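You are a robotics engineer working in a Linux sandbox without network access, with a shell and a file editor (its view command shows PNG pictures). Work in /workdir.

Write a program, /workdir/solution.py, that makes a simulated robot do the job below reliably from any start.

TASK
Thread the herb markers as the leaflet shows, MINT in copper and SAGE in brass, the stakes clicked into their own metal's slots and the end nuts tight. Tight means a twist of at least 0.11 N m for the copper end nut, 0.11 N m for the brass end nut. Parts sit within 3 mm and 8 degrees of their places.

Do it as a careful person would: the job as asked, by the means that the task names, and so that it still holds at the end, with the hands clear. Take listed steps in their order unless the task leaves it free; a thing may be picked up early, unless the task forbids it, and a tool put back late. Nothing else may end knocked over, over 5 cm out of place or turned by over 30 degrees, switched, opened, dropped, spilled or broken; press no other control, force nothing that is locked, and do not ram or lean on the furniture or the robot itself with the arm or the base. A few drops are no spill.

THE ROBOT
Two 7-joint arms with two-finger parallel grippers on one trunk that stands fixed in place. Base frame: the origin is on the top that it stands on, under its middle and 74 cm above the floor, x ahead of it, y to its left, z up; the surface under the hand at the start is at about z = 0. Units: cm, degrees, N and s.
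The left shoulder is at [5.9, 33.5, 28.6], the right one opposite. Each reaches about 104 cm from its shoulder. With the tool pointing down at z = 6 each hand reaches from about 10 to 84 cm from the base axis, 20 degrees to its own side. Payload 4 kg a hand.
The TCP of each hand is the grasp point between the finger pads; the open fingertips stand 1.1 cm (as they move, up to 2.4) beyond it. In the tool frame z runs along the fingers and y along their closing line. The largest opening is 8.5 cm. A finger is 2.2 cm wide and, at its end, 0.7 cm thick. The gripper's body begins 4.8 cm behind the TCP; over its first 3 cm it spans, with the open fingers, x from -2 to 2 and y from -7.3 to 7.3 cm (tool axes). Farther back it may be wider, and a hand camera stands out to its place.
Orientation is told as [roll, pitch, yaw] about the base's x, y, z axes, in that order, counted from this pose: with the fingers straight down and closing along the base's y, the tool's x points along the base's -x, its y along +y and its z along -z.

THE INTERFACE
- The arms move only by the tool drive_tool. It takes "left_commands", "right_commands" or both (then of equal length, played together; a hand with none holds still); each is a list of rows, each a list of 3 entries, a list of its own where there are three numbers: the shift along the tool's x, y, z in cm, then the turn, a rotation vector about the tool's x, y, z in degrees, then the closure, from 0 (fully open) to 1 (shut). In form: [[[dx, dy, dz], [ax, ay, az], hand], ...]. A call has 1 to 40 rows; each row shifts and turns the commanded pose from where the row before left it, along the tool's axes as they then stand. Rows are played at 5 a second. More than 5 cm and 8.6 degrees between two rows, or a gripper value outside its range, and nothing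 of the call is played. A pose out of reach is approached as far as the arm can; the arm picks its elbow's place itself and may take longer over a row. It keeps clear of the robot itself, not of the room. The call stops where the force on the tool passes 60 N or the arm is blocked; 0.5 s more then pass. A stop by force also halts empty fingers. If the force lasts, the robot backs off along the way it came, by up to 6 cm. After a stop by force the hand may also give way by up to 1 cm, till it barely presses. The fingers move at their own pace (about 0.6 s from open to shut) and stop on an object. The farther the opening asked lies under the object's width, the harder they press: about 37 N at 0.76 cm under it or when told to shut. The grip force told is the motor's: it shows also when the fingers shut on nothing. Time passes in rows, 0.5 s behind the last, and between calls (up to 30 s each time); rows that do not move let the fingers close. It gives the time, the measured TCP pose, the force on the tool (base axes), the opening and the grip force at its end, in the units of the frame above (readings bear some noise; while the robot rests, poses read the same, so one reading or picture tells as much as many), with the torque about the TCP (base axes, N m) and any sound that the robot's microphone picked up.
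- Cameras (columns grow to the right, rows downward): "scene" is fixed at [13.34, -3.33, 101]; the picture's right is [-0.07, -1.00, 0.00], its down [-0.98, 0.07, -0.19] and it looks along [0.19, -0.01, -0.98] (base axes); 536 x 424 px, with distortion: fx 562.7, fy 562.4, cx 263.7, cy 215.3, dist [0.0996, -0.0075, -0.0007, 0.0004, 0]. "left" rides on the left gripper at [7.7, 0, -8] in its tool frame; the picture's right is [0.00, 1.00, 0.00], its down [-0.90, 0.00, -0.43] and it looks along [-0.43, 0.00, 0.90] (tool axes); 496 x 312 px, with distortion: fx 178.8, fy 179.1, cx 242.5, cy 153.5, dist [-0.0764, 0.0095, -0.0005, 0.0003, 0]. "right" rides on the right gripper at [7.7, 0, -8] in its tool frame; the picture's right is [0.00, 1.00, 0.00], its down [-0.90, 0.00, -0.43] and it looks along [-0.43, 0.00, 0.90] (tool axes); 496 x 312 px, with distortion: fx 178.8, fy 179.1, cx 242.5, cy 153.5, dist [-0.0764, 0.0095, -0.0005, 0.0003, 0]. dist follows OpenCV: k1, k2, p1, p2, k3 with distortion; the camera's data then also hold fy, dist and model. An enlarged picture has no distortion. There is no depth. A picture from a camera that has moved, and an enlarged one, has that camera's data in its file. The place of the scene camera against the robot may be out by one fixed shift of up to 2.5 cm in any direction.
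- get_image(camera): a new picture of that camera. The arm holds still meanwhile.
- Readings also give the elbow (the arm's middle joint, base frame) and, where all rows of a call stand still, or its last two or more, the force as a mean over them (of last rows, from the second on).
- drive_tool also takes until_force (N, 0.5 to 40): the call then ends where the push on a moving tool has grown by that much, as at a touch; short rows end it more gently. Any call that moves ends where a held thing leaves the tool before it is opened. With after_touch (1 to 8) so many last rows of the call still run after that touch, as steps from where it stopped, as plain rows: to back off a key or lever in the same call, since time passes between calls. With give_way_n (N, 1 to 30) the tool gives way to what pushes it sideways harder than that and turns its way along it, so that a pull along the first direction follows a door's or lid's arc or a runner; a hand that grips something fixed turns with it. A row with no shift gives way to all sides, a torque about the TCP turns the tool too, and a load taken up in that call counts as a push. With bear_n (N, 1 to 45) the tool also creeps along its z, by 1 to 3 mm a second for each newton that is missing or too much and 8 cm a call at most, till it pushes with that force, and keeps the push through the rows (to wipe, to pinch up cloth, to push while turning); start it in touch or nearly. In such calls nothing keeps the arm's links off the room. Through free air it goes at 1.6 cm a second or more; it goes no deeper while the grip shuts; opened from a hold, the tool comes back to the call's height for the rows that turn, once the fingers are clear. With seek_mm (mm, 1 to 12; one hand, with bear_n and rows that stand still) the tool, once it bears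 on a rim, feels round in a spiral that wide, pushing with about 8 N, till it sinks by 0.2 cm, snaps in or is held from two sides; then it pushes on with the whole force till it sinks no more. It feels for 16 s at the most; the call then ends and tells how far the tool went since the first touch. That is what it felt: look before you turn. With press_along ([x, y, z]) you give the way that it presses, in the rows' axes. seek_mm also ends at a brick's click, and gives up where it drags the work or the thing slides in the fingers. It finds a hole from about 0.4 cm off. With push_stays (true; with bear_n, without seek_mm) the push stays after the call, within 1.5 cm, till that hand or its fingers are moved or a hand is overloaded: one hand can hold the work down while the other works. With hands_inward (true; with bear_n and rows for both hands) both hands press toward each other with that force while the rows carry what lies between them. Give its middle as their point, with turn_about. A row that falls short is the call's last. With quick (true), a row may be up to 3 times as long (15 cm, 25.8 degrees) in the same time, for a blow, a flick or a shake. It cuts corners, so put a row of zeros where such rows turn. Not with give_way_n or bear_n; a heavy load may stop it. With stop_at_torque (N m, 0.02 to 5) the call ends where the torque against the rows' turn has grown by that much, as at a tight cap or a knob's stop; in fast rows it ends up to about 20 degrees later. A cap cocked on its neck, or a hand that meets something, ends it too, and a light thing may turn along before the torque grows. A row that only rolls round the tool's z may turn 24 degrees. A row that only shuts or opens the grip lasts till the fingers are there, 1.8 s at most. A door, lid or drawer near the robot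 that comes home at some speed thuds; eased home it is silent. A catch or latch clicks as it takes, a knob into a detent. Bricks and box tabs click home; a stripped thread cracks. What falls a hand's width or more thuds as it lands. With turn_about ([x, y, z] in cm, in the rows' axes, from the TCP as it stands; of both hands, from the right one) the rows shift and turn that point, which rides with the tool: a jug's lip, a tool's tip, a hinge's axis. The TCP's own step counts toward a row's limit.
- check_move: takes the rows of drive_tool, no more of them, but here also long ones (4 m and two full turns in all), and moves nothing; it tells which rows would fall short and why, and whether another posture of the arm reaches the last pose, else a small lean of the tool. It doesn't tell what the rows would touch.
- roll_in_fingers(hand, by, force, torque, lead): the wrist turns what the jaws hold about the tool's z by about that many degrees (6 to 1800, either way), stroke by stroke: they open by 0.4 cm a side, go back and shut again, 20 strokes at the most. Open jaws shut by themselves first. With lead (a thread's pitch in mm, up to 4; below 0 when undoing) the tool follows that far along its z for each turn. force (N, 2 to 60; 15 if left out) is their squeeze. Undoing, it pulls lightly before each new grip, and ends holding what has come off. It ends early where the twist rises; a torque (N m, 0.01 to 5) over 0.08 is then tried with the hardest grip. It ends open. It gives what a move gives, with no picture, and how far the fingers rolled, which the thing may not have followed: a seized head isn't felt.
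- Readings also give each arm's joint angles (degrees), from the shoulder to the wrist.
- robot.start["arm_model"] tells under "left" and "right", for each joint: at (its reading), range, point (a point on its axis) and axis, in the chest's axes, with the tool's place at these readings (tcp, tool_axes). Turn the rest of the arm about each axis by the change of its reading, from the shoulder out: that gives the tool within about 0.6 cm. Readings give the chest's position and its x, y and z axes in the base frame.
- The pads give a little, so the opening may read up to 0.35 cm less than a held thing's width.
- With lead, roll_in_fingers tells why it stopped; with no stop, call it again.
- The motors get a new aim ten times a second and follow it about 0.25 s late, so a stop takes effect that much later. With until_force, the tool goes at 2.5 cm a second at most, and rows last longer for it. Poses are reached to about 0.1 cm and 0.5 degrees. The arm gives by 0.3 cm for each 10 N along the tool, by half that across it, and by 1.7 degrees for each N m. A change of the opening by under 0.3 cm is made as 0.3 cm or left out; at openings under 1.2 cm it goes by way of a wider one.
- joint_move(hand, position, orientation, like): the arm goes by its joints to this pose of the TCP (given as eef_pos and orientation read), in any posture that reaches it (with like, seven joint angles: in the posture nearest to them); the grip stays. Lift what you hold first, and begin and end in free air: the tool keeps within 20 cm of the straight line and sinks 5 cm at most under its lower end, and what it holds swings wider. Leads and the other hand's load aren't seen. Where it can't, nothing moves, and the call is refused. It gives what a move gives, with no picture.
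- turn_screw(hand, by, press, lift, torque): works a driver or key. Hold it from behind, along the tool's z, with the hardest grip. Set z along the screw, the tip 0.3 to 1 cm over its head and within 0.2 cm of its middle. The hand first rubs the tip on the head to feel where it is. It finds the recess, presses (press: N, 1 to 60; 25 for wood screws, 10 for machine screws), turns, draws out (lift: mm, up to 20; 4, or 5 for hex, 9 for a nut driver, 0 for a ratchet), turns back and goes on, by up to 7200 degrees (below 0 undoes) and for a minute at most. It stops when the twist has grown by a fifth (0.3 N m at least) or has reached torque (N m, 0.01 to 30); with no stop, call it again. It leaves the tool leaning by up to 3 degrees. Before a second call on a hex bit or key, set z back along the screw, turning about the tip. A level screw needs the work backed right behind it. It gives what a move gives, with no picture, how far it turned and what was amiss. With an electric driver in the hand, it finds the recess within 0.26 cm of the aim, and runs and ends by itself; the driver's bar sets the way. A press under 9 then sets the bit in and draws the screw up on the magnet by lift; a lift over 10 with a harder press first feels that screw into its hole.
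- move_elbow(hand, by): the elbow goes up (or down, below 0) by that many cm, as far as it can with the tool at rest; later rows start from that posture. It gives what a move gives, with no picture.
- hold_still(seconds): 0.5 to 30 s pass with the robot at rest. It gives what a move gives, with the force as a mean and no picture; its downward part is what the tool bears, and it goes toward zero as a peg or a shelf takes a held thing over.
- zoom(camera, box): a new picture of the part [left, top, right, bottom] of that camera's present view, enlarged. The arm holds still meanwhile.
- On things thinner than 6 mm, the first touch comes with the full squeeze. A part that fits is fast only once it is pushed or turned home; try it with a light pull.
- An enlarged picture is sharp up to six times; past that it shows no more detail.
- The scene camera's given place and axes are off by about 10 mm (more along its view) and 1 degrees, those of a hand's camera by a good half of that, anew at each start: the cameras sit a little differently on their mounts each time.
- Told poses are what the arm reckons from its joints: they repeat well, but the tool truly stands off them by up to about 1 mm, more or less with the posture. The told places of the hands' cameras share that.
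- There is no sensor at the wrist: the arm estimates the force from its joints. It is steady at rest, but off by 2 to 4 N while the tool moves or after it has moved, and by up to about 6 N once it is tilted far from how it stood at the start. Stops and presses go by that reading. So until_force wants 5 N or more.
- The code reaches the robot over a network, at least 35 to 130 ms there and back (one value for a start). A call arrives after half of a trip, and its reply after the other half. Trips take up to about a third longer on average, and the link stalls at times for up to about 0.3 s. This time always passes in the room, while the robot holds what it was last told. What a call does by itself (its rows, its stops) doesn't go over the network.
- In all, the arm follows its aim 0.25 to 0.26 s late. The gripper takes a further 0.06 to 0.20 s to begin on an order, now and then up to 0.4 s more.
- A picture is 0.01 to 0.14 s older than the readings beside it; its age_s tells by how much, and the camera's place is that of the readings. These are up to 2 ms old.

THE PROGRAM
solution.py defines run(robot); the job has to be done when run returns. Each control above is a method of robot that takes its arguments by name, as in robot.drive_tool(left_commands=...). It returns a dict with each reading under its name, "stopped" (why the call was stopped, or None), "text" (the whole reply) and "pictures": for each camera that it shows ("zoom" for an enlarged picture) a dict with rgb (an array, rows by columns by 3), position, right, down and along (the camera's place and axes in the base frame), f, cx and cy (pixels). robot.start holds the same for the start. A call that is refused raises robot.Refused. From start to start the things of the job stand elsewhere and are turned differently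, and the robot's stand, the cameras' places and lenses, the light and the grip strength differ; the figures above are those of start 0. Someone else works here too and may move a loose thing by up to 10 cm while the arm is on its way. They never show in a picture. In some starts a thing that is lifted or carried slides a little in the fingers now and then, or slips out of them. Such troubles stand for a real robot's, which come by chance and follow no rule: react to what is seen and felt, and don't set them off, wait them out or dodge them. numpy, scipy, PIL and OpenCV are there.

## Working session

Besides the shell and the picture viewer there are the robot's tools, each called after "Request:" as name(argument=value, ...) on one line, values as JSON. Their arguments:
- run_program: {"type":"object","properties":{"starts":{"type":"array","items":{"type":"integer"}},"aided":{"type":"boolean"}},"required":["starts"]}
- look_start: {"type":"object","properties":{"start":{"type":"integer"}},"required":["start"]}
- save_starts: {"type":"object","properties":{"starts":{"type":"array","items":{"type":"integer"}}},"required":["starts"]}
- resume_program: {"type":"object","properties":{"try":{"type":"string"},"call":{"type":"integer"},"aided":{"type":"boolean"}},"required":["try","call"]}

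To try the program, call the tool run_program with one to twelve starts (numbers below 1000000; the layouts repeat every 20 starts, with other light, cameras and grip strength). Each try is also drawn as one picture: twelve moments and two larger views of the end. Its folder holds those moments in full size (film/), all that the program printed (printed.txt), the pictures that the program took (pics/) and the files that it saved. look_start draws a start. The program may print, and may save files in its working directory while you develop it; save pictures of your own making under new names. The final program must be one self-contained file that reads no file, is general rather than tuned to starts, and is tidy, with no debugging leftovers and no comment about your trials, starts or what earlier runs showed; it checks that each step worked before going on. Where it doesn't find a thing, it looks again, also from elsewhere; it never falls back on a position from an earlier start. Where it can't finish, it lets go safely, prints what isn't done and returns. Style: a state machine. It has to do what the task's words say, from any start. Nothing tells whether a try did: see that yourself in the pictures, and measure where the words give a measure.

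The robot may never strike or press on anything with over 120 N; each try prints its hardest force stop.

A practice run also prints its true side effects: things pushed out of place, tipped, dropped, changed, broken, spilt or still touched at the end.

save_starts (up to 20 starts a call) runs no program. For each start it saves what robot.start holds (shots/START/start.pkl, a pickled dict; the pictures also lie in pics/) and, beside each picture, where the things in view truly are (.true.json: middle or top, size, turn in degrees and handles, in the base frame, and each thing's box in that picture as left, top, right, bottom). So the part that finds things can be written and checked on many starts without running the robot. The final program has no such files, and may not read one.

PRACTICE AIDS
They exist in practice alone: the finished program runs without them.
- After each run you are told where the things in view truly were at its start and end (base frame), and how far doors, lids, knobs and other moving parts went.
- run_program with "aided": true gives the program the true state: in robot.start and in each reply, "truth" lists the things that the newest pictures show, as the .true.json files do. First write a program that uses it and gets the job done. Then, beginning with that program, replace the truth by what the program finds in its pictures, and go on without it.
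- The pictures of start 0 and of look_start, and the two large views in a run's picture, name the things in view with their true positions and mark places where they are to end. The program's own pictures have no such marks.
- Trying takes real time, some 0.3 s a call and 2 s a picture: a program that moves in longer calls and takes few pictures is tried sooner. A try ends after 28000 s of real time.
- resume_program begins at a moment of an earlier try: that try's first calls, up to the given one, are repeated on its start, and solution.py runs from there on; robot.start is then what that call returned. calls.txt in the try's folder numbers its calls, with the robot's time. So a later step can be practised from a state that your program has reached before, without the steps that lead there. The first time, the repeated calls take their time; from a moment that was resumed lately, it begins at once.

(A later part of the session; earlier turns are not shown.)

```bash
cd /workdir && sed -n 331,700p dev/m_job.py
```

```text
        self.check_jig()
        self.measure_hold()
        self.mark_way_out(hand, Z, tools[0])
        self.misses += 1
        rig.go(hand, tool_for(yaw, BLADE + 1.2))
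        self.measure_hold()
        rig.go(hand, tool_for(yaw, BLADE + 0.6))
        rig.sounds = ""
        if not self.feel_to(hand, tool_for(yaw, BLADE - 1.2), 0.2):
            self.seek()
        self.check_hold()
        if self.held_pose()[2, 3] - JIG_TOP > BLADE - 0.9:
            raise Setback("the blade did not find the slot")
        return State.PRESS

    def press(self):
        """Slides the blade down its slot and pushes till it clicks."""
        rig, hand = self.rig, self.hand
        self.mark_placed()
        spare = self.held_pose()[2, 3] - JIG_TOP - 0.7
        if spare > 0 and not self.feel_to(hand, shifted(rig.aims[hand], -spare * Z), 0.5, 0.3):
            self.seek()
        aim = rig.aims[hand]
        for _ in range(30):
            clicked, aim = "snap" in rig.sounds or "click" in rig.sounds, shifted(aim, -0.3 * Z)
            rig.glide(hand, aim, 0.15)
            if clicked or rig.state["stopped"] or rig.force(hand)[2] > HARDEST_PUSH:
                break
            rig.aims[hand] = aim
        if not rig.state["stopped"]:
            rig.aims[hand] = aim
            rig.glide(hand, rig.tool(hand))
        return self.leave_on_rod()

    def retake(self):
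        """Takes hold of the rod of a stake that stands in its slot but is not home."""
        self.misses += 1
        height = self.on_rod[2, 3] + ROD_TIP + PALM + 0.6
        self.come_round(heading(self.bench.jig[:3, 0]) + np.array([0, 180]), height, [])
        if not 0.3 < self.rig.grip(self.hand, 0) < 0.7:
            raise Setback("the fingers did not close on the rod")
        self.take_hold(inverse(self.rig.tool(self.hand)) @ self.on_rod, 0.48)
        self.rig.sounds = ""
        return State.PRESS

    # --- states: the small parts

    def find_part(self):
        spot = self.bench.likeliest(self.step.kind, self.searches / 3)
        if spot is None:
            return State.SEARCH
        self.spot, self.hand = spot, self.hand_for(spot.place)
        if spot.kind:
            return State.PICK_PART
        spot.looks.append(self.rig.tool(self.hand))
        views = self.look_in_stereo([spot.place], 2.0, spot.looks[:-1])
        spot.looks[-1] = views[0].tool
        self.bench.identify(spot, views)
        if spot.kind is None and not self.searches:
            self.last_seen = spot.place
            return State.SEARCH
        return State.FIND_PART

    def pick_part(self):
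        rig, spot, kind = self.rig, self.spot, self.step.kind
        self.last_seen, self.searches, plans = spot.place, 0, []
        for hand in (self.hand, OTHER[self.hand]):
            if not plans or plans[0][0].cost > 11:
                rig.park(OTHER[hand])
                plans += [(plan, hand) for plan in [plan_grasp(rig, hand, spot)] if plan]
        spot.kind, spot.looks = None, []
        if not plans:
            raise Setback(f"there is no way to grasp the {kind.name}")
        plan, hand = min(plans, key=lambda pair: pair[0].cost)
        self.hand = hand
        spot.grasps.append(plan.tool)
        rig.park(OTHER[hand])
        rig.grip(hand, plan.opening)
        rig.travel(hand, plan.hover, plan.posture)
        seen = follow(kind, spot.frame, rig.look(hand, spot.place, 2.2))
        if seen is None:
            raise Setback(f"the {kind.name} is not where it was")
        tool = (seen @ inverse(spot.frame) if kind.letter else pose(place=seen[:3, 3] - spot.place)) @ plan.tool
        self.mark_way_out(hand, Z, shifted(tool, LIFT * Z))
        rig.go(hand, tool @ pose(place=-2.4 * Z))
        if not self.feel_to(hand, tool, 0.5, 0.2):
            raise Setback(f"the fingers met something on their way to the {kind.name}")
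        if abs(rig.grip(hand, 0) - plan.width) > 0.3:
            raise Setback(f"the fingers did not close on the {kind.name}")
        self.take_hold(plan.held, plan.width)
        self.bench.remove(spot)
        self.measure_hold(0.4)
        self.come_out(hand)
        return self.routing()

    def put_down(self):
        rig, hand, kind = self.rig, self.hand, self.step.kind
        for _ in range(3):
            held = self.hold.frame
            (above, tool), posture = plan_set_down(rig, self.bench, hand, kind, held, self.hold.width)
            self.carry_to(above, posture)
            if kind:
                self.measure_hold()
            if np.linalg.norm((held - self.hold.frame)[:3, 3]) < 0.15 and turn_between(held, self.hold.frame) < 6:
                break
        self.mark_way_out(hand, Z, above)
        rig.go(hand, shifted(tool, 2 * Z))
        self.feel_to(hand, tool, 0.4)
        self.last_seen = self.held_pose()[:3, 3]
        rig.grip(hand, self.hold.width + 1.4)
        self.end_hold()
        self.come_out(hand)

    def set_down(self):
        """Puts the thing on the table, to take it anew with a better grasp."""
        self.put_down()
        kind, self.misses = self.step.kind, 0
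        if kind:
            self.bench.add(Spot(self.last_seen, turn(Z, kind.hue)[:2, 0] * kind.strength))
        self.setbacks += 0.5
        return self.finding if self.setbacks < MOST_SETBACKS else State.WITHDRAW

    def thread(self):
        rig, bench, hand, (metal, kind) = self.rig, self.bench, self.hand, self.step
        rig.park(OTHER[hand])

        def tool_for(yaw, bottom):
            part = bench.seat(metal) @ pose(turn(Z, yaw + TWIST_ALLOWANCE), Z * (bottom + kind.half))
            return part @ inverse(kind.righted(self.hold.frame, -Z))

        def lowest():
            return max(bench.stack_height(metal) + 0.1, ROD_TIP + PALM + 0.35 - self.hold.frame[2, 3] - kind.half)

        def sunk():
            return JIG_TOP + ROD_TIP + kind.half - self.held_pose()[2, 3]

        options, yaws = [], range(0, 360, 90 if kind.letter else 30)
        for yaw in yaws:
            tools = [tool_for(yaw, bottom) for bottom in (ROD_TIP + 3, lowest())]
            room = rig.hand_room(hand, tools, 3.0, but=(metal,), load=NO_LOAD).min()
            cost = max(2 - room, 0) if room > 0.3 else np.inf
            if kind.shape is NUT:
                posture = rig.posture(hand, tools)[0]
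                cost += np.inf if posture is None else 4 - rig.arms[hand].wrist_room(posture) / 90
            options.append((cost, tools))
        tools, posture = rig.choose(hand, options)
        yaw = next(yaw for yaw, option in zip(yaws, options) if option[1] is tools)
        self.carry_to(tools[0], posture)
        self.check_jig()
        self.measure_hold()
        if self.routing() is not State.THREAD:
            return self.routing()
        self.mark_way_out(hand, Z, tools[0])
        self.misses += 1
        rig.go(hand, tool_for(yaw, ROD_TIP + 0.5))
        self.feel_to(hand, tool_for(yaw, ROD_TIP - 1.2), 0.2)
        least, most = (0.2, 0.8) if kind.shape is NUT else (0.9, np.inf)
        if sunk() < least:
            self.seek()
        self.check_hold()
        if not least <= sunk() <= most:
            raise Setback(f"the {kind.name} did not find the rod")
        if kind.shape is NUT:
            return State.START_NUT
        self.feel_to(hand, shifted(rig.aims[hand], Z * (lowest() - ROD_TIP + sunk())), 0.5)
        return self.leave_on_rod()

    def start_nut(self):
        """Gives the nut its first turn without letting go of it."""
        rig, hand = self.rig, self.hand
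        self.mark_placed()
        down = rig.tool(hand)[:3, :3].T @ -Z
        count = int(np.clip((rig.arms[hand].wrist_room(rig.joints(hand)) - 15) // 8, 1, 40))
        rig.drive(hand, [[[0.0] * 3, (8 * down).tolist(), 1.0]] * count, turn_about=self.hold.frame[:3, 3].tolist(),
                  bear_n=5, press_along=down.tolist())
        rig.aims[hand] = rig.tool(hand)
        return self.leave_on_rod()

    def come_round(self, yaws, height, twists):
        """Lowers the open fingers round the top part of the stack, at a yaw from which the hand can twist so far."""
        rig, hand, metal, options = self.rig, self.hand, self.step.metal, []
        place = self.bench.seat(metal)[:2, 3]
        for yaw in yaws:
            tools = [pose(downward(yaw), (*place, OVER_RODS))]
            tools += [pose(downward(yaw + twist), (*place, height)) for twist in (0, *twists)]
            if rig.hand_room(hand, tools, 3.4, but=(metal,)).min() > 0.3:
                options.append((0, tools))
        (above, around, *_), posture = rig.choose(hand, options)
        rig.grip(hand, 3.4)
        rig.travel(hand, above, posture)
        self.check_jig()
        around[:2, 3] = self.bench.seat(metal)[:2, 3]
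        self.mark_way_out(hand, Z, above)
        if not self.feel_to(hand, around, 0.5, 0.3):
            raise Setback("the fingers met something on their way down the stake")

    def tighten(self):
        rig, hand = self.rig, self.hand
        self.misses += 1
        lowest = JIG_TOP + self.bench.stack_height(self.step.metal) + 0.3 + fingertip(1.7)
        self.come_round(range(0, 360, 30), max(lowest, self.on_rod[2, 3] - 0.6 + fingertip(1.7)), (-45, 45))
        for _ in range(5):
            lead = NUT_PITCH if rig.tool(hand)[2, 3] > lowest else NUT_PITCH / 8
            reply = rig.call("roll_in_fingers", hand=hand, by=720, force=15, torque=NUT_TORQUE, lead=lead)
            rig.aims[hand] = rig.tool(hand)
            if "torque asked" in str(reply["stopped"]):
                self.tight = True
                return self.leave_on_rod()
        raise Setback("the nut does not come tight")

    def square(self):
        """Turns the top cube square to the jig."""
        rig, hand, cube = self.rig, self.hand, self.on_rod
        self.misses += 1
        twist = wrap(heading(self.bench.jig[:3, 0]) + TWIST_ALLOWANCE - heading(cube[:3, 0]), 90)
        height = max(cube[2, 3] + fingertip(1.8) - 0.5, JIG_TOP + ROD_TIP + PALM + 0.35)
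        self.come_round(heading(cube[:3, 0]) + np.arange(0, 360, 90), height, [twist])
        rig.grip(hand, 1.6)
        rig.go(hand, rig.aims[hand] @ pose(turn(Z, -twist)))
        return self.leave_on_rod()

    def check(self):
        """Looks, from another side each time, whether the thing sits in its place."""
        rig, bench, hand, (metal, kind) = self.rig, self.bench, self.hand, self.step
        self.checks += 1
        in_stack = pose(place=Z * (bench.stack_height(metal) + kind.half if kind else 0))
        here, aside = rig.aims[hand], rig.aims[hand] @ pose(place=6 * X)
        if self.checks == 1 and rig.hand_room(hand, aside)[0] > 1.5 and rig.posture(hand, [here, aside])[0] is not None:
            rig.go(hand, aside)
        else:
            rig.take_vantage(hand, (bench.seat(metal) @ in_stack)[:3, 3] + Z, 24, -25, shunned=[here])
        bench.track_jig(rig.look(hand, carry(bench.jig, JIG_CORNERS), 1.0))
        place = bench.seat(metal) @ in_stack
        view = rig.look(hand, place[:3, 3], 2.5)
        view.screens = [screen for screen in view.screens if screen not in rig.things.get(metal, [])]
        self.on_rod = on_axis(kind, place, view)
        if self.on_rod is not None and kind in NUTS.values() and not self.tight:
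            return State.TIGHTEN
        if self.on_rod is None or abs(self.on_rod[2, 3] - place[2, 3]) > 0.25:
            if self.checks < 4:
                return State.CHECK
            if self.on_rod is not None and self.misses < 4 and (self.tight or not kind):
                return State.TIGHTEN if kind else State.RETAKE
            self.placed = self.tight = False
            if not kind:
                bench.stacks.pop(metal, None)
                bench.publish()
            raise Setback(f"not to be seen: {self.describe(self.step)}")
        askew = abs(wrap(heading(self.on_rod[:3, 0]) - heading(place[:3, 0]) - 1, 90))
        if kind and kind.letter and askew > 3.5 and self.misses < 4:
            return State.SQUARE
        if kind:
            bench.stacks[metal].append(kind)
            bench.publish()
        self.steps.pop(0)
        return State.NEXT_STEP

    # --- states: when something has gone wrong, and the end

    def recover(self):
        rig = self.rig
        if self.hold and (self.placed or self.slipped_out()):
            self.last_seen, self.searches = self.held_pose()[:3, 3], 0
            self.end_hold()
            if self.failed in (State.INSERT, State.THREAD) and self.hand in self.ways_out:
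                self.mark_placed()
        for hand in list(self.ways_out):
            rig.aims[hand] = rig.tool(hand)
            if rig.gap(hand) < 2.4 and not (self.hold and self.hand == hand):
                rig.grip(hand, 2.8)
            self.come_out(hand)
        if self.setbacks >= MOST_SETBACKS or not self.steps:
            return State.WITHDRAW
        if self.uncalibrated:
            return self.failed
        if self.hold:
            return self.routing()
        if self.placed:
            self.checks = max(self.checks, 1)
            return State.CHECK
        return State.SEARCH

    def withdraw(self):
        """Puts down what is still held and takes both hands clear."""
        if self.hold:
            self.put_down()
        for hand in HANDS:
            self.rig.park(hand)
        return State.END


def run(robot):
    Job(robot).run()
```

```bash
cd /workdir && cat dev/k_*.py dev/l_*.py
```

```text
# ---------------------------------------------------------------- what is known of the bench

WORKSPACE = [TABLE, Block.between((-50, 55, 0), (100, 90, 150))]
UNKNOWN = Block.between((10, -70, 0), (70, 70, 20))


class Spot:
    """Something bead-sized. Its kind and pose are known once it has been looked at closely."""

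    def __init__(self, place, tint, contrast=1.0):
        self.place, self.tint, self.faintness = place, tint, max(1 - contrast / 0.3, 0)
        self.kind = self.frame = None
        self.looks, self.grasps = [], []

    def doubt(self, kind):
        """How unlikely it is that a closer look will show this kind of part."""
        return kind.unlike(self.tint) + 1.5 * self.faintness + 1.2 * len(self.looks)

    def block(self):
        if self.kind is None:
            return Block(pose(place=self.place), (0, 0, 0), 1.35)
        if self.kind.letter:
            return Block(self.frame, (0.8, 0.8, 0.8), 0.25)
        return Block(self.frame, (0, 0, self.kind.half - 0.5), self.kind.radius + 0.15)


class Bench:
    """The things on the table; it tells the rig what is in the way of its arms and cameras."""

    def __init__(self, rig):
        self.rig, self.jig, self.leaflet, self.back_wall, self.cloths = rig, None, [], [], []
        self.boards, self.stakes, self.stacks, self.spots = {}, {}, {}, []
        rig.things = {"workspace": WORKSPACE, "unknown": [UNKNOWN]}

    def seat(self, metal):
        return self.jig @ pose(place=(SLOT_OFFSET if metal == "copper" else -SLOT_OFFSET, 0, 0))

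    def stack_height(self, metal):
        return COLLAR + sum(2 * kind.half for kind in self.stacks[metal])

    def board_blocks(self, spare=0.0):
        return [Block.between((-x - spare, -y - spare, -5), (x + spare, y + spare, 0), self.boards[side])
                for side, (x, y) in BOARD_HALVES.items()]

    def publish(self):
        rails = [Block.between((x - 0.7, -1.3, 0), (x + 0.7, 8.7, 1.9), self.boards["right"]) for x in (4.5, -5.0)]
        jig = [Block.between((-8.15, -3.35, -JIG_TOP), (8.15, 3.35, 0), self.jig),
               Block.between((-9, -4.7, -JIG_TOP), (9, 4.7, 0.6 - JIG_TOP), self.jig)]
        things = {"workspace": WORKSPACE + self.back_wall, "boards": self.board_blocks(0.25), "rails": rails,
                  "jig": jig, "leaflet": self.leaflet, "cloths": self.cloths, **{spot: [spot.block()] for spot in self.spots}}
        for metal, frame in self.stakes.items():
            things[metal] = [Block.between((-0.7, -0.1, -BLADE), (0.7, 0.1, 0), frame, 0.2),
                             Block.between((0, 0, 0), (0, 0, ROD_TIP), frame, 0.45), Block(frame @ pose(place=Z * 0.6), (0, 0, 0), 1.2)]
        for metal in self.stacks:
            things[metal] = [Block.between((0, 0, 0), (0, 0, ROD_TIP - 0.2), self.seat(metal), 0.3),
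                             Block.between((-1, -1, 0), (1, 1, self.stack_height(metal)), self.seat(metal))]
        self.rig.things = things
        self.rig.screens = [Block.between((-7.9, -3.1, -JIG_TOP), (7.9, 3.1, -0.15), self.jig), *self.leaflet,
                            *(block for metal in self.stacks for block in things[metal])]

    def edge_distance(self, points):
        """How far points lie outside the nearer board, seen from above."""
        flat = np.asarray(points) * (1, 1, 0) - 2.5 * Z
        return np.min([block.distance(flat) for block in self.board_blocks()], axis=0)

    def floors(self, point):
        """The heights of what a part at this place may lie on."""
        if point[2] > JIG_TOP:
            return [JIG_TOP]
        outside = self.edge_distance(point)
        return [0.0] if outside > 1.7 else [BOARD_TOP] if outside < -0.6 else [0.0, BOARD_TOP]

    # --- taking in pictures

    def find_fixtures(self, overviews, wide_views):
        jig, share = find_level(JIG, overviews, (8, -35), (60, 35), JIG_TOP, np.arange(0, 180, 3))
        if share < 0.65:
            raise Setback("the jig is not to be seen")
        self.jig = copper_first(jig, overviews)
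        if not self.find_surroundings(overviews, wide_views):
            raise Setback("a board or the leaflet is not to be seen")

    def find_surroundings(self, overviews, wide_views):
        """Finds the boards, the leaflet and the cloths; tells whether they were to be seen."""
        boards = {side: find_board(side, overviews) for side in HANDS}
        leaflet, contrast = find_leaflet(wide_views)
        if min(share for _, share in boards.values()) < 0.6 or contrast < 0.08:
            return False
        self.boards = {side: frame for side, (frame, _) in boards.items()}
        self.leaflet = [Block.between((0, -21, 0), (20, 21, 30.6), leaflet, 0.5)]
        self.back_wall = [Block.between((leaflet[0, 3] + 18, -150, 0), (150, 150, 150))]
        self.publish()
        self.cloths = [Heaps(overviews + wide_views, self.rig.screens + self.board_blocks())]
        self.publish()
        return True

    def track_jig(self, view):
        """Follows the jig in a new picture; gives how far a corner of it has moved."""
        jig, share = fit(JIG, self.jig, [view], (0.3, 0.3, 0.001, 0.001, 0.001, 1), (0.25, 0.12, 0.06, 0.04))
        if share < JIG_MATCH:
            jig, share = find_level(JIG, [view], self.jig[:2, 3] - 22, self.jig[:2, 3] + 22, JIG_TOP, np.arange(0, 180, 3))
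            if share < 0.5:
                return None
            jig = copper_first(jig, [view])
        moved = np.linalg.norm(carry(jig, JIG_CORNERS) - carry(self.jig, JIG_CORNERS), axis=1).max()
        self.jig = jig
        self.publish()
        return moved

    def track_boards(self, view):
        for side, (x, y) in BOARD_HALVES.items():
            if view.shows(carry(self.boards[side], grid((-x, 0, x), (-y, 0, y), [0]))).mean() > 0.7:
                frame, share = find_board(side, [view])
                if share > 0.7:
                    self.boards[side] = frame

    def take_in(self, view, middle, stake_heights):
        """Brings the loose things up to date from an overview round a place."""
        low, high = np.maximum(middle[:2] - 32, LOW), np.minimum(middle[:2] + 32, HIGH)
        missing = [metal for metal in WORDS if metal not in self.stacks]
        if missing:
            self.stakes = {metal: frame for metal, frame in self.stakes.items()
                           if not view.shows(carry(frame, STAKE_SKIN)).all()}
            self.stakes.update(stakes_in(view, low, high, missing, stake_heights))
            self.publish()
        solid = self.rig.blocks(but=("workspace", "boards", *self.spots))
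        fresh = []
        for place, colour, contrast in spots_in(view, low, high, 1.6):
            floor = max(self.floors(place))
            place = place + (view.place - place) * (floor + 1.2 - place[2]) / (view.place[2] - place[2]) - 0.3 * Z
            if min(block.distance(place + 0.6 * Z) for block in solid) > 0.45:
                fresh.append(Spot(place, tint_of(colour), contrast))
        for place, colour, _ in spots_in(view, self.jig[:2, 3] - 12, self.jig[:2, 3] + 12, JIG_TOP + 0.9):
            x, y, _ = np.abs(carry(inverse(self.jig), place))
            if x < 7.5 and y < 2.8 and np.hypot(x - SLOT_OFFSET, y) > 1.7:
                fresh.append(Spot(place, tint_of(colour), 0.0))
        kept = []
        for spot in self.spots:
            twins = [new for new in fresh if np.linalg.norm(new.place - spot.place) < 1.3]
            slanted = angle_between(view.place - spot.place, Z) > 24
            if twins and np.linalg.norm(twins[0].tint - spot.tint) < 0.25:
                fresh = [new for new in fresh if new not in twins]
                spot.faintness = min(spot.faintness, twins[0].faintness)
                kept.append(spot)
            elif not view.shows(spot.place + grid((-2, 0, 2), (-2, 0, 2), [0])).all():
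                kept.append(spot)
            elif slanted and np.linalg.norm(tint_at([view], spot.place + 0.3 * Z) - spot.tint) < 0.3:
                kept.append(spot)
        lying = [block for metal in self.stakes for block in self.rig.things[metal]]
        self.spots = [spot for spot in kept + fresh if all(block.distance(spot.place + Z) > 1.5 for block in lying)]
        self.publish()

    def likeliest(self, kind, patience):
        """The spot to try for a kind of part; with more patience, less likely ones are looked at, and more often."""
        known = [spot for spot in self.spots if spot.kind is kind]
        if known:
            return min(known, key=lambda spot: len(spot.grasps))
        open_spots = [spot for spot in self.spots if spot.kind is None and spot.doubt(kind) < 2.3 + patience]
        return min(open_spots, key=lambda spot: spot.doubt(kind), default=None)

    def identify(self, spot, views):
        floors = self.floors(spot.place)
        found = recognise(views, spot.place, spot.tint, floors)
        if found:
            spot.kind, frame, level = found
            depth = spot.kind.depth(frame[2, :3])
            if level:
                frame[2, 3] = min(floors, key=lambda floor: abs(floor + depth - frame[2, 3] - 0.1)) + depth
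            spot.frame, spot.place = spot.kind.righted(frame, Z), frame[:3, 3]
            self.spots = [other for other in self.spots if other is spot or np.linalg.norm(other.place - spot.place) > 2.0]
            self.publish()

    def add(self, spot):
        self.spots.append(spot)
        self.publish()

    def remove(self, spot):
        self.spots = [other for other in self.spots if other is not spot]
        self.publish()

    def free_places(self, near):
        """Places where a part can be put down and picked up again from straight above, with their costs."""
        places = grid(np.arange(14, 50, 2.0), np.arange(-42, 43, 2.0), [0.0])
        outside = self.edge_distance(places)
        places[outside < 0, 2] = BOARD_TOP
        room = np.min([block.distance(places + Z) for block in self.rig.blocks(but=("workspace", "boards"))], axis=0)
        from_jig = self.rig.things["jig"][0].distance(places + Z)
        from_arms = np.min([np.linalg.norm((places - arm.shoulder)[:, :2], axis=1) for arm in self.rig.arms.values()], axis=0)
        costs = np.linalg.norm((places - near)[:, :2], axis=1) / 25 + np.maximum(5 - room, 0) / 2 + np.maximum(9 - from_jig, 0) / 3
        costs += np.maximum(3.5 - np.abs(outside), 0) / 2
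        costs[(room < 2.6) | (np.abs(outside) < 2.2) | (from_arms < 28)] = np.inf
        chosen = []
        while len(chosen) < 8 and np.isfinite(costs.min()):
            chosen.append((costs.min(), places[costs.argmin()]))
            costs[np.linalg.norm(places - chosen[-1][1], axis=1) < 4.5] = np.inf
        return chosen


# ---------------------------------------------------------------- planning grasps

Grasp = collections.namedtuple("Grasp", "cost tool hover posture opening width held")
LEANS = np.arange(-25.0, 61.0, 5.0)
LEANING_UPS = np.column_stack([np.sin(np.radians(LEANS)), 0 * LEANS, -np.cos(np.radians(LEANS))])
APPROACH, LIFT = 6.0, 7.0


def padded_hand(*gaps):
    """The hand at several openings, with room to spare round all but its pads."""
    balls = np.unique(np.vstack([hand_balls(gap) for gap in gaps]), axis=0)
    return balls + np.outer(balls[:, 3] > 0, (0, 0, 0, 0.5))


def readiness(kind, held, width):
    """How far a held part is tilted, as a share of what threading allows; infinite if the pads stand out below it."""
    held = kind.righted(held, -Z)
    tips = carry(inverse(held), grid((-PAD_HALF, PAD_HALF), (-width / 2, width / 2), [fingertip(width)]))
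    if tips[:, 2].min() < 0.05 - kind.half:
        return np.inf
    return angle_between(held[:3, 2], -Z) / (8 if kind.shape is NUT else 18)


def landings(kind, held, width):
    """For each lean of the tool, the cost of putting a held part down like that, and the TCP's height for it."""
    ups = LEANING_UPS @ held[:3, :3]
    upright = np.abs(ups[:, 2]) if kind.reversible else ups[:, 2]
    lying = np.abs(ups[:, :2]).max(axis=1) if kind.letter else np.linalg.norm(ups[:, :2], axis=1)
    tilts = np.degrees(np.arccos(np.clip([upright, lying], -1, 1)))
    costs = np.where(tilts <= 20, (tilts / 12) ** 2 + [[0], [8]], np.inf).min(axis=0)
    resting = kind.depth(ups) - LEANING_UPS @ held[:3, 3]
    pads = PAD_HALF * np.abs(LEANING_UPS[:, 0]) - fingertip(width) * LEANING_UPS[:, 2]
    drops = np.maximum(pads + 0.15 - resting, 0.03)
    return np.where(drops < 0.6, costs + (LEANS / 45) ** 2 + 2 * drops, np.inf), resting + drops


def stake_balls(held):
    return np.column_stack([carry(held, np.linspace(*STAKE_ENDS, 14)), np.full(14, 0.7)])


def stake_landings(held):
    lowest = (LEANING_UPS @ stake_balls(held)[:, :3].T).min(axis=1)
    return 6 * np.abs(LEANING_UPS @ held[:3, 2]), 1.0 - lowest


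def prospect(kind, held, width):
    """What it will cost to get a part that is held like this on to its rod."""
    tilt = readiness(kind, held, width)
    return 3 * tilt if tilt < 0.7 else 4 + landings(kind, held, width)[0].min()


def pinches(kind, frame):
    """Closing lines for the fingers: each with the part's width, its axes once squeezed, and a cost."""
    axes = frame[:3, :3]
    if kind.letter:
        lines = [(sign * axis, 2 * kind.half) for axis in axes.T for sign in (1, -1)]
    else:
        level = unit(np.cross(axes[:, 2], Z) + 1e-3 * np.cross(axes[:, 2], X))
        lines = [(line, 2 * kind.radius) for line in turn(axes[:, 2], np.arange(0, 360, 15)) @ level]
        lines += [(sign * axes[:, 2], 2 * kind.half) for sign in (1, -1)]
    for line, width in lines:
        slope = abs(angle_between(line, Z) - 90)
        for share in ((1, 0.5, 0) if kind.letter and slope > 10 else (1,)) if slope < 42 else ():
            levelled = unit(line * (1, 1, share))
            yield levelled, width, swing(line, levelled) @ axes, slope * (0.06 - 0.04 * share)


def plan_grasp(rig, hand, spot):
    """The grasp of a part that promises the least trouble, or None."""
    kind, options = spot.kind, []
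    for line, width, axes, cost in pinches(kind, spot.frame):
        down = unit(line * line[2] - Z)
        for lean in np.arange(-30, 61, 5):
            rotation = np.column_stack([np.cross(line, down), line, down]) @ turn(Y, lean)
            held = pose(rotation.T @ axes, (0, 0, fingertip(width) - kind.hold))
            repeats = sum(turn_between(pose(rotation), tool) < 35 for tool in spot.grasps)
            own = cost + (lean / 50) ** 2 + 3 * repeats
            outlook = min(prospect(kind, shifted(held, x * X), width) for x in (-0.4, 0, 0.4))
            options.append((own + outlook, own, rotation, axes, width))
    near = {name: [block for block in blocks if block.distance(spot.place) < (16 if isinstance(name, Spot) else 40)]
            for name, blocks in rig.things.items() if name is not spot}
    floors = near.pop("workspace") + near.pop("boards")
    unsure = [block for other in list(near) if isinstance(other, Spot) and not other.kind for block in near.pop(other)]
    things = [block for blocks in near.values() for block in blocks] + rig.robot_blocks(hand)
    best = Grasp(np.inf, *[None] * 6)
    for bound, own, rotation, axes, width in sorted(options, key=lambda option: option[0]):
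        if bound >= best.cost:
            break
        tool = pose(rotation, spot.place - rotation[:, 2] * (fingertip(width) - kind.hold))
        posture, strain = rig.posture(hand, [tool @ pose(place=-APPROACH * Z), tool, shifted(tool, LIFT * Z)])
        if bound + strain >= best.cost:
            continue
        for spare in (1.6, 0.8):
            offsets = grid((0, 0.4, -0.4, 0.7, -0.7), kind.hold + np.array([0, 0.3, 0.6, -0.35] if kind.letter else [0, 0.3, -0.2]))
            helds = [pose(rotation.T @ axes, (x, 0, fingertip(width) - depth)) for x, depth in offsets]
            tools = np.array([pose(axes, spot.place) @ inverse(held) for held in helds])
            balls = np.concatenate([place_balls(tools, padded_hand(width + spare, width))] + [
                place_balls(tools @ pose(place=-back * Z), padded_hand(width + spare)) for back in (1.2, 3, APPROACH)], axis=1)
            over_floor, room, leeway = clearance(balls, floors), clearance(balls, things), clearance(balls, unsure)
            costs = (own + strain + 0.8 * (spare < 1) + np.abs(offsets[:, 0]) + np.abs(offsets[:, 1] - kind.hold)
                     + 6 * np.maximum(0.28 - over_floor, 0) + 1.5 * np.maximum(1 - np.minimum(room, leeway), 0)
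                     + 15 * (leeway < 0.05) + 1.5 * (offsets[:, 1] < 0))
            for k in np.flatnonzero((over_floor > 0.1) & (room > 0.05)):
                cost = costs[k] + prospect(kind, helds[k], width)
                if cost < best.cost:
                    best = Grasp(cost, tools[k], tools[k] @ pose(place=-APPROACH * Z), posture, width + spare, width, helds[k])
    return best if best.tool is not None else None


def righting_strain(rig, hand, kind, part):
    """What it will cost to take a lying part from the side of its top, so that it can be stood up."""
    costs = [8.0]
    for yaw in heading(part[:3, 2]) + np.array([0, 180] if kind.reversible else [0]):
        for rotation in (downward(yaw + 180, -25), downward(yaw, 55)):
            tools = [pose(rotation, part[:3, 3] - rotation[:, 2] * back) for back in (2.2 + APPROACH, 2.2)]
            if rig.hand_room(hand, tools, 3.4, ("workspace", "boards"), NO_LOAD).min() > 0.8:
                costs.append(rig.posture(hand, tools)[1])
    return min(costs)


def plan_set_down(rig, bench, hand, kind, held, width):
    """Tool poses above and at a free place for a part (as upright as can be) or a stake (as flat), and a posture."""
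    costs, heights = landings(kind, held, width) if kind else stake_landings(held)
    hand_shape, options, strains = padded_hand(width, width + 1.4), [], {}
    floors, things = rig.things["workspace"] + rig.things["boards"], rig.blocks(but=("workspace", "boards"))
    for k, (far, place) in itertools.product(np.argsort(costs)[:4], bench.free_places(rig.tool(hand)[:3, 3])):
        rotations = [downward(yaw, LEANS[k]) for yaw in range(0, 360, 30)]
        lying = kind and abs((rotations[0] @ held[:3, 2])[2]) < 0.7
        tools = [pose(rotation, place - (rotation @ held[:3, 3]) * (1, 1, 0) + heights[k] * Z) for rotation in rotations]
        rooms = clearance(place_balls(tools, np.vstack([hand_shape, rig.loads[hand]])), things + rig.robot_blocks(hand))
        for tool, over_floor, room in zip(tools, clearance(place_balls(tools, hand_shape), floors), rooms):
            if over_floor > 0.1 and room > 0.3:
                cost, key = costs[k] + far + max(1.5 - room, 0), (*place, round(heading((tool @ held)[:3, 2])))
                if lying and key not in strains:
                    strains[key] = righting_strain(rig, hand, kind, tool @ held)
                options.append((cost + (strains[key] if lying else 0), [shifted(tool, LIFT * Z), tool]))
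    return rig.choose(hand, options)


def rod_grasps(held):
    """The poses, in a held stake's frame, from which the other hand can take its rod end on, closing across the blade."""
    holder = [block.moved(inverse(held)) for block in hand_blocks(3.5)]
    grasps = [pose(np.column_stack([-side * X, side * Y, -Z]), Z * (ROD_TIP + PALM + 0.6)) for side in (1, -1)]
    return [grasp for grasp in grasps if clearance(place_balls(grasp, hand_balls(2.5)), holder).min() > 0.3]


def plan_stake_grasp(rig, hand, metal, stake):
    """Tool poses above and at the collar of a lying stake, and a posture."""
    options = []
    for side, lean in itertools.product((1, -1), (0, 10, -10, 18, -18, 30, -30)):
        line = side * unit(np.cross(Z, stake[:3, 2]))
        down = unit(np.cross(line, stake[:3, 2])) * side
        rotation = np.column_stack([np.cross(line, down), line, down]) @ turn(Y, lean)
        depth = 0.6 - PAD_HALF * abs(np.sin(np.radians(lean))) * 0.8
        tool = pose(rotation, carry(stake, Z * COLLAR / 2) - rotation[:, 2] * (fingertip(1.8) - depth))
        tools = [tool @ pose(place=-LIFT * Z), tool, shifted(tool, LIFT * Z)]
        room = clearance(place_balls(tools[:2], padded_hand(1.8, 3.2)), rig.blocks(but=(metal,)) + rig.robot_blocks(hand))
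        if room.min() > 0.05 and all(rod_grasps(shifted(inverse(tool) @ stake, x * X)) for x in (-0.3, 0.3)):
            options.append((abs(lean) / 15 + 2 * (side < 0), tools))
    return rig.choose(hand, options)


def plan_hand_over(rig, giver, held):
    """The giver's pose and posture for offering a stake's rod, and the taker's grasp in the stake's frame."""
    taker, side, best = OTHER[giver], rig.arms[giver].side, (np.inf, None)
    spins = np.array([0, 180]) - heading(held[1, :3])
    for z, x, y, yaw, tilt, spin, grasp in itertools.product(
            (23, 28, 33), (27, 33, 39), (6, 14, 22), (0, 25, -25), (35, 50), spins, rod_grasps(held)):
        stake = pose(turn(Z, yaw) @ turn(X, side * tilt) @ turn(Z, spin), (x, side * y, z))
        giving, taking = stake @ inverse(held), [stake @ grasp @ pose(place=-9 * Z), stake @ grasp]
        if giving[2, 2] > 0 or best[0] < 1 + z / 50:
            continue
        room = min(clearance(place_balls(giving, np.vstack([hand_balls(3.5), stake_balls(held)])), rig.blocks()).min(),
                   clearance(place_balls(taking, hand_balls(2.5)), rig.blocks()).min())
        if room > 2.5:
            posture, strain = rig.posture(giver, [giving, giving @ pose(place=-APPROACH * Z)])
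            if strain + z / 50 < best[0]:
                cost = strain + rig.posture(taker, taking)[1] + z / 50
                best = min(best, (cost, (giving, posture, grasp)), key=lambda pair: pair[0])
    if best[1] is None:
        raise Setback("there is no place to hand the stake over")
    return best[1]
```

```bash
cd /workdir && cat t53.py off.py ed.py && cat dev/x_log.py && cat summ.py tr.sh moves.py build.sh
```

```text
from off import *
import time
def why(rig,hand,a,b):
    path=np.linspace(a,b,12); tools=rig.arms[hand].forward(path)[2]
    out=[]
    for q,T in zip(path,tools):
        balls=place_balls(T,np.vstack([hand_balls(rig.gap(hand)),rig.loads[hand]])); ab=arm_balls(rig.arms[hand],q)
        rows=[(float(clearance(balls,bl)[0]),'h:'+(n if isinstance(n,str) else 'spot')) for n,bl in list(rig.things.items())+[('robot',rig.robot_blocks(hand,True))] if bl]+[(float(clearance(ab,bl)[0]),'a:'+(n if isinstance(n,str) else 'spot')) for n,bl in list(rig.things.items())+[('robot',rig.robot_blocks(hand))] if bl]
        r=min(rows); out.append(f'{r[1]} {r[0]:.1f}')
    return ' | '.join(out)
_route=Rig.route
def route(self,hand,goal,posture):
    t=time.time()
    try: r=_route(self,hand,goal,posture); print('  route ok',hand,len(r),'%.1fs'%(time.time()-t),'turn',sum(np.abs(a-b).max() for a,b in zip([self.joints(hand)]+r,r)).round()); return r
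    except Setback:
        print('FAIL',hand,'from',tf(self.tool(hand)),self.joints(hand).round(),'\n   to',tf(goal),posture.round(),'\n   other',tf(self.tool(OTHER[hand])),'\n  ',why(self,hand,self.joints(hand),posture)); raise
Rig.route=route
for run,n in(('021_start21',133),('021_start21',487),('021_start25',474),('021_start24',200),('021_start22',466),('021_start22',488)):
    j,V,m=offline(run,n); print(run,n,m['state'],'jig',tf(j.bench.jig))
    try: getattr(j,m['state'].lower())()
    except Setback as e: print('  ',e)
# offline restore of a logged moment on the kinematic mock
from mock import *
import sys
src=open('/workdir/dev/x_log.py').read(); exec(src[src.index('def restore'):src.index('def wrap_state')])
def offline(run,n,only=()):
    V,d=runlog(run,only); m=pickle.loads(d['marks'][n]); R=Mock(0); R.start['arm_model']=d['fixed']['model']
    R.st.update(m.get('readings',{})); R.start.update(m.get('readings',{})); j=Job(R); restore(j,m,d['fixed']); R.arms=j.rig.arms
    return j,V,m
def edit(name,*pairs):
    p=f'/workdir/dev/{name}.py'; s=open(p).read()
    for a,b in zip(pairs[::2],pairs[1::2]):
        assert s.count(a)==1,(name,s.count(a),a[:80]); s=s.replace(a,b)
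    open(p,'w').write(s)
def between(name,a,b,new):
    p=f'/workdir/dev/{name}.py'; s=open(p).read(); i=s.index(a); j=s.index(b,i) if b else len(s)
    open(p,'w').write(s[:i]+new+s[j:])


# ======== dev harness
import pickle, time, traceback, zlib, base64
np.set_printoptions(precision=2,suppress=True,linewidth=200)
class D:
    n=0; log=[]; truth={}; state=''; job=None; out=None; marks={}; fixed={}; last=[]
def say(*a):
    print(*a,file=D.out); D.out.flush()
def delta(F,F2): d=inverse(F)@F2; return np.r_[d[:3,3],np.degrees(Rotation.from_matrix(d[:3,:3]).as_rotvec())]
def near_truth(p):
    ts=[t for t in D.last if 'centre' in t and 'board' not in t['name'] and 'stake' not in t['name']]
    if not ts: return ''
    t=min(ts,key=lambda t:np.linalg.norm(np.array(t['centre'])-p)); return f"[truth {t['name']} err {p-np.array(t['centre'])} yaw {t.get('yaw')}]"
def flush():
    for l in D.log: pickle.dump(l,D.stream)
    D.log.clear(); D.stream.flush()
_call=Rig.call
def call(self,name,**k):
    D.n+=1; c0=time.process_time()
    try: r=_call(self,name,**k)
    except Setback as e: say(f'  #{D.n} {name} REFUSED {e} {k}'); D.n-=1; raise
    h=k.get('hand') or k.get('camera') or ('left' if 'left_commands' in k else 'right')
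    if name in('zoom','get_image'):
        D.last=r.get('truth') or []
        pic=dict(r['pictures']['zoom' if name=='zoom' else h]); pic['rgb']=np.asarray(pic['rgb'],np.uint8)
        flush(); D.log.append(dict(tag=f'{D.n}_{D.state}',n=D.n,hand=h,pic=pic,tool=self.tool(h),gap=self.gap(h),joints=self.joints(h),eye=self.eyes[h].error,mount=self.eyes[h].mount,truth=r.get('truth')))
        say(f'  #{D.n} {name} {h}')
    else:
        extra=[l for l in r['text'].split('\n') if l and not l.startswith(('left_','right_','chest','time_s','left joints','right joints','truth'))]
        o={a:(np.round(b,2).tolist() if not isinstance(b,str) else b) for a,b in k.items() if a not in('left_commands','right_commands','hand','position','orientation','like')}
        T=self.tool(h); say(f"  #{D.n} t={r['time_s']:.0f} {name} {h} {o or ''} -> {T[:3,3]} z{T[:3,2]} yaw {heading(-T[:3,0]):.0f} gap {self.gap(h)} F{self.force(h)}",' | '.join(extra)[:300])
    return r
Rig.call=call
def snapshot(j,state):
    r,b=j.rig,j.bench
    if b.jig is None or j.uncalibrated: return
    D.fixed.update(model=r.state['arm_model'],cloth=b.cloths[0].outside.astype(np.float16),leaflet=b.leaflet[0].frame,mounts={h:r.eyes[h].mount for h in HANDS})
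    sp=[dict(place=s.place,tint=s.tint,faintness=s.faintness,kind=s.kind and s.kind.name,frame=s.frame,looks=list(s.looks),grasps=list(s.grasps)) for s in b.spots+([j.spot] if j.spot else [])]
    if D.n not in D.marks or state not in('RECOVER','WITHDRAW'): D.marks[D.n]=pickle.dumps(dict(state=state,readings={k:v for k,v in r.state.items() if k not in('pictures','text','truth','arm_model')},eyes={h:r.eyes[h].error for h in HANDS},met=r.met,aims=r.aims,closures=r.closures,loads=r.loads,jig=b.jig,boards=b.boards,stakes=b.stakes,
        stacks={m:[k.name for k in ks] for m,ks in b.stacks.items()},spots=sp,spot=(b.spots.index(j.spot) if j.spot in b.spots else -1) if j.spot else None,steps=len(j.steps),
        hold=j.hold and vars(j.hold),job={k:v for k,v in vars(j).items() if isinstance(v,(int,float,str,np.ndarray,dict,type(None))) and k not in('hold','spot')},failed=j.failed.name))
def restore(j,m,fixed):
    r,b=j.rig,j.bench; K={k.name:k for k in KINDS}
    for h in HANDS: r.eyes[h].error=m['eyes'][h]; r.eyes[h].mount=fixed['mounts'][h]
    r.met=m.get('met',r.met); r.aims,r.closures,r.loads,b.jig,b.boards,b.stakes=[m[k] for k in('aims','closures','loads','jig','boards','stakes')]
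    b.stacks={a:[K[n] for n in ks] for a,ks in m['stacks'].items()}
    b.leaflet=[Block(fixed['leaflet'],(10,21,15.3),.5)]; b.back_wall=[Block.between((carry(fixed['leaflet'],(-10,0,-15.3))[0]+18,-150,0),(150,150,150))]; H=Heaps.__new__(Heaps); H.corner=HIGH+12; H.outside=fixed['cloth'].astype(float); b.cloths=[H]
    sp=[]
    for d in m['spots']:
        s=Spot(d['place'],d['tint']); s.kind=K.get(d['kind']); s.faintness=d.get('faintness',0); s.frame,s.looks,s.grasps=d['frame'],d['looks'],d['grasps']; sp.append(s)
    b.spots=sp[:-1] if m['spot'] is not None else sp; j.spot=None if m['spot'] is None else sp[m['spot']]
    j.steps=j.steps[len(j.steps)-m['steps']:]; j.uncalibrated=[]; vars(j).update(m['job']); j.failed=State[m['failed']]
    if m['hold']: j.hold=Hold.__new__(Hold); vars(j.hold).update(m['hold'])
    b.publish()
def wrap_state(name):
    f=getattr(Job,name)
    def g(self):
        D.state=name; D.job=self; snapshot(self,name.upper()); c=time.process_time()
        say(f"== {name.upper()} after #{D.n} t={self.rig.state['time_s']:.0f} :",self.describe(self.step) if self.steps else '')
        try: return f(self)
        except Setback as e: say('  SETBACK',e); raise
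        finally:
            if time.process_time()-c>3: say(f'  cpu {time.process_time()-c:.1f}')
    setattr(Job,name,g)
for s_ in State:
    if s_ is not State.END: wrap_state(s_.name.lower())
def spy(name,tell,owner=None):
    f=getattr(owner,name) if owner else globals()[name]
    def g(*a,**k):
        r=f(*a,**k)
        try: say('   ',name+':',tell(r,*a,**k))
        except Exception as e: say('   ',name,'spy failed',repr(e))
        return r
    setattr(owner,name,g) if owner else globals().__setitem__(name,g)
_fit=fit
def fit(*a,**k):
    r=_fit(*a,**k); D.share=r[1]; return r
_best_fit=best_fit
def best_fit(*a,**k):
    r=_best_fit(*a,**k); D.share=r[1]; return r
def drawn(shape,F):
    if D.log and F is not None: D.log[-1].setdefault('drawn',[]).append((next(n for n in('JIG','STAKE','GLASS','NUT','CUBE') if globals()[n] is shape),F))
    return ''
def tf(F): return f'{F[:3,3]} z{F[:3,2]} head {heading(F[:3,0]):.1f}'
spy('settle_eye',lambda r,views,jig:'None' if r is None else f'{tf(r)} eye {delta(np.eye(4),views[0].eye.error)}')
spy('recognise',lambda r,v,p,t,fl:f'{p} floors {fl} -> '+('None '+near_truth(p) if r is None else f'{r[0].name} {tf(r[1])} level {r[2]} {near_truth(r[1][:3,3])}'+drawn(r[0].shape,r[1])))
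spy('follow',lambda r,k,F,v,*a:f'share {D.share:.2f} '+('None' if r is None else f'moved {r[:3,3]-F[:3,3]} {wrap(heading(r[:3,0])-heading(F[:3,0])):.1f} {near_truth(r[:3,3])}'+drawn(k.shape,r)))
spy('in_fingers',lambda r,k,F,v,*a:'None' if r is None else f'agree {agreement(k.shape,r,v):.2f} held {(inverse(v.tool)@r)[:3,3]} z{(inverse(v.tool)@r)[:3,2]} change {v.tool[:3,:3].T@(r-F)[:3,3]} {turn_between(r,F):.1f} {near_truth(r[:3,3])}'+drawn(k.shape,r))
for n_ in('offered_stake','hanging_stake'): spy(n_,lambda r,F,v,*a:f'share {D.share:.2f} '+('None' if r is None else f'change {delta(F,r)} foot moved {carry(r,-BLADE*Z)-carry(F,-BLADE*Z)}'+drawn(STAKE,r)))
spy('locate_stake',lambda r,m,g,v:'None' if r is None else f'{tf(r)} moved {r[:3,3]-g[:3,3]}'+drawn(STAKE,r))
spy('on_axis',lambda r,k,F,v,*a:f'share {D.share:.2f} '+('None' if r is None else f'off {delta(F,r)} {near_truth(r[:3,3])}'+drawn(k.shape if k else STAKE,r)))
spy('plan_grasp',lambda r,rig,h,s:f'{h} '+('None' if r is None else f'cost {r.cost:.1f} tool z{r.tool[:3,2]} y{r.tool[:3,1]} opening {r.opening:.1f} held {r.held[:3,3]} z{r.held[:3,2]}'))
spy('track_jig',lambda r,b,v:f'moved {r} share {D.share:.2f} {tf(b.jig)}'+drawn(JIG,b.jig),Bench)
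spy('take_in',lambda r,b,v,m,h:f'stakes { {k:f[:3,3] for k,f in b.stakes.items()} } spots '+' '.join(f"({s.place[0]:.0f},{s.place[1]:.0f} {(s.kind or min(KINDS,key=lambda k:k.unlike(s.tint))).name[:2]}{'!' if s.kind else ''})" for s in b.spots),Bench)
spy('find_fixtures',lambda r,b,*a:f'jig {tf(b.jig)} boards {[tf(f) for f in b.boards.values()]} leaflet {b.leaflet[0].frame[:3,3]}',Bench)
RESUME=None
def run(robot):
    D.out=open('trace.txt','w'); D.stream=open('stream.pkl','wb')
    try:
        if RESUME:
            n,m,fixed=pickle.loads(zlib.decompress(base64.b64decode(RESUME))); m=pickle.loads(m); D.n=n+2
            pics={h:robot.get_image(camera=h) for h in HANDS}
            robot.start={'arm_model':fixed['model'],**robot.start,**pics['right'],'pictures':{h:pics[h]['pictures'][h] for h in HANDS}}
            job=Job(robot); restore(job,m,fixed); job.run(State[m['state']])
        else: Job(robot).run()
    except Exception: traceback.print_exc(file=D.out); raise
    finally:
        flush(); say('peak MB',__import__('resource').getrusage(0).ru_maxrss//1000,'cpu',round(time.process_time())); D.out.close(); pickle.dump(dict(log=D.log,marks=D.marks,fixed=D.fixed,truth={}),open('log.pkl','wb'))
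# summ.py NNN : compact story of each try
import sys,glob,re
for p in sorted(glob.glob(f'/workdir/runs/{sys.argv[1]}_start*/trace.txt'),key=lambda p:int(re.search(r'start(\d+)',p)[1])):
    L=open(p).read().split('\n'); out=[]; cur=''; n=0
    for l in L:
        m=re.match(r'== (\w+) after #(\d+) t=(\d+) : ?(.*)',l)
        if m:
            st,n=m[1],m[2]
            if st=='NEXT_STEP': out.append(' |'+(m[4].split(' on ')[0].replace(' bead','').replace(' stake in its slot','St').replace(' end nut','Nut').replace('copper','Cu').replace('brass','Br').replace('glass','gl')))
            elif st in('SEARCH','SET_DOWN','SQUARE','RETAKE'): out.append(f' {st.lower()}@{n}')
            elif st=='CHECK' and cur=='CHECK': out.append(f' recheck@{n}')
            cur=st
        elif 'SETBACK' in l: out.append(f'\n   [{cur}@{n}: {l.strip()[8:90]}]')
        elif 'seek_mm' in l: out.append(' seek'+(re.search(r'first touch: (\[.*?\])',l) or [0,'?'])[1].replace(' ',''))
        elif 'recognise' in l and '-> None' in l: out.append(f' unrec@{n}')
        elif 'leant' in l or 'thud' in l or 'crack' in l or 'left the' in l: out.append(f'\n   <{l.split()[0]} {l[l.index("F["):][15:130]}>')
        elif l.startswith(('Traceback','peak')) or 'Error' in l: out.append('\n   '+l[:150])
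        elif 'in_fingers: agree' in l:
            m=re.search(r'change \[(.*?)\] ([\d.]+)',l); c=[float(x) for x in m[1].split()]
            if max(map(abs,c))>(.3 if cur=='PICK_PART' else .15) or float(m[2])>4: out.append(f' slid@{n}({cur[:4]} {c} {m[2]})')
        elif 'hanging_stake: share' in l and 'None' not in l:
            m=re.search(r'foot moved \[(.*?)\]',l); c=[float(x) for x in m[1].split()]
            if max(map(abs,c))>.3: out.append(f' swung@{n}{c}')
        elif re.search(r'(in_fingers|hanging_stake|offered_stake|on_axis):.*None',l): out.append(f' {l.split(":")[0].strip()}None@{n}')
    t=''.join(out); print(p.split('/')[-2]+':'+(t if len(t)<1500 else t[:1100]+' ... '+t[-300:]))
#!/bin/bash
# tr.sh RUN from to : trace between call numbers
awk -v a=$2 -v b=$3 '{ if (match($0,/^  #[0-9]+/)) n=substr($0,4,RLENGTH-3)+0; if (n>=a && n<=b) print }' /workdir/runs/$1/trace.txt | grep -v "^  #[0-9]* zoom" | sed 's/head pan, tilt: [^|]*|//; s/drive_tool/dt/; s/joint_move/jm/; s/; the commanded pos.*//' | cut -c1-${4:-240}
# moves.py RUN [from]: changes in the true state between logged pictures
from lib import *
import sys
d=readlog(sys.argv[1]); last={}; n0=int(sys.argv[2]) if len(sys.argv)>2 else 0; n1=int(sys.argv[3]) if len(sys.argv)>3 else 1e9
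for l in d['log']:
    out=[]
    for t in l['truth'] or []:
        if 'centre' not in t or 'glass' in t['name'] or t.get('yaw') is None: continue
        c=np.array(t['centre']); k=t['name']
        if k in last:
            c0,y0,n=last[k]
            if np.linalg.norm(c-c0)>.25 or abs(wrap(t['yaw']-y0))>2.5: out.append(f"{k.replace(' letter bead','')} (since {n}) {c0}->{c} yaw {wrap(t['yaw']-y0):+.0f}"); last[k]=(c,t['yaw'],l['n'])
            else: last[k]=(c0,y0,l['n'])
        else: last[k]=(c,t['yaw'],l['n'])
    if out and n0<=l['n']<=n1: print(l['tag'],'; '.join(out))
#!/bin/bash
cd /workdir; cat dev/[a-w]_*.py $(for x in "$@"; do echo dev/$x.py; done) > solution.py; python3 -m py_compile solution.py && wc solution.py
```

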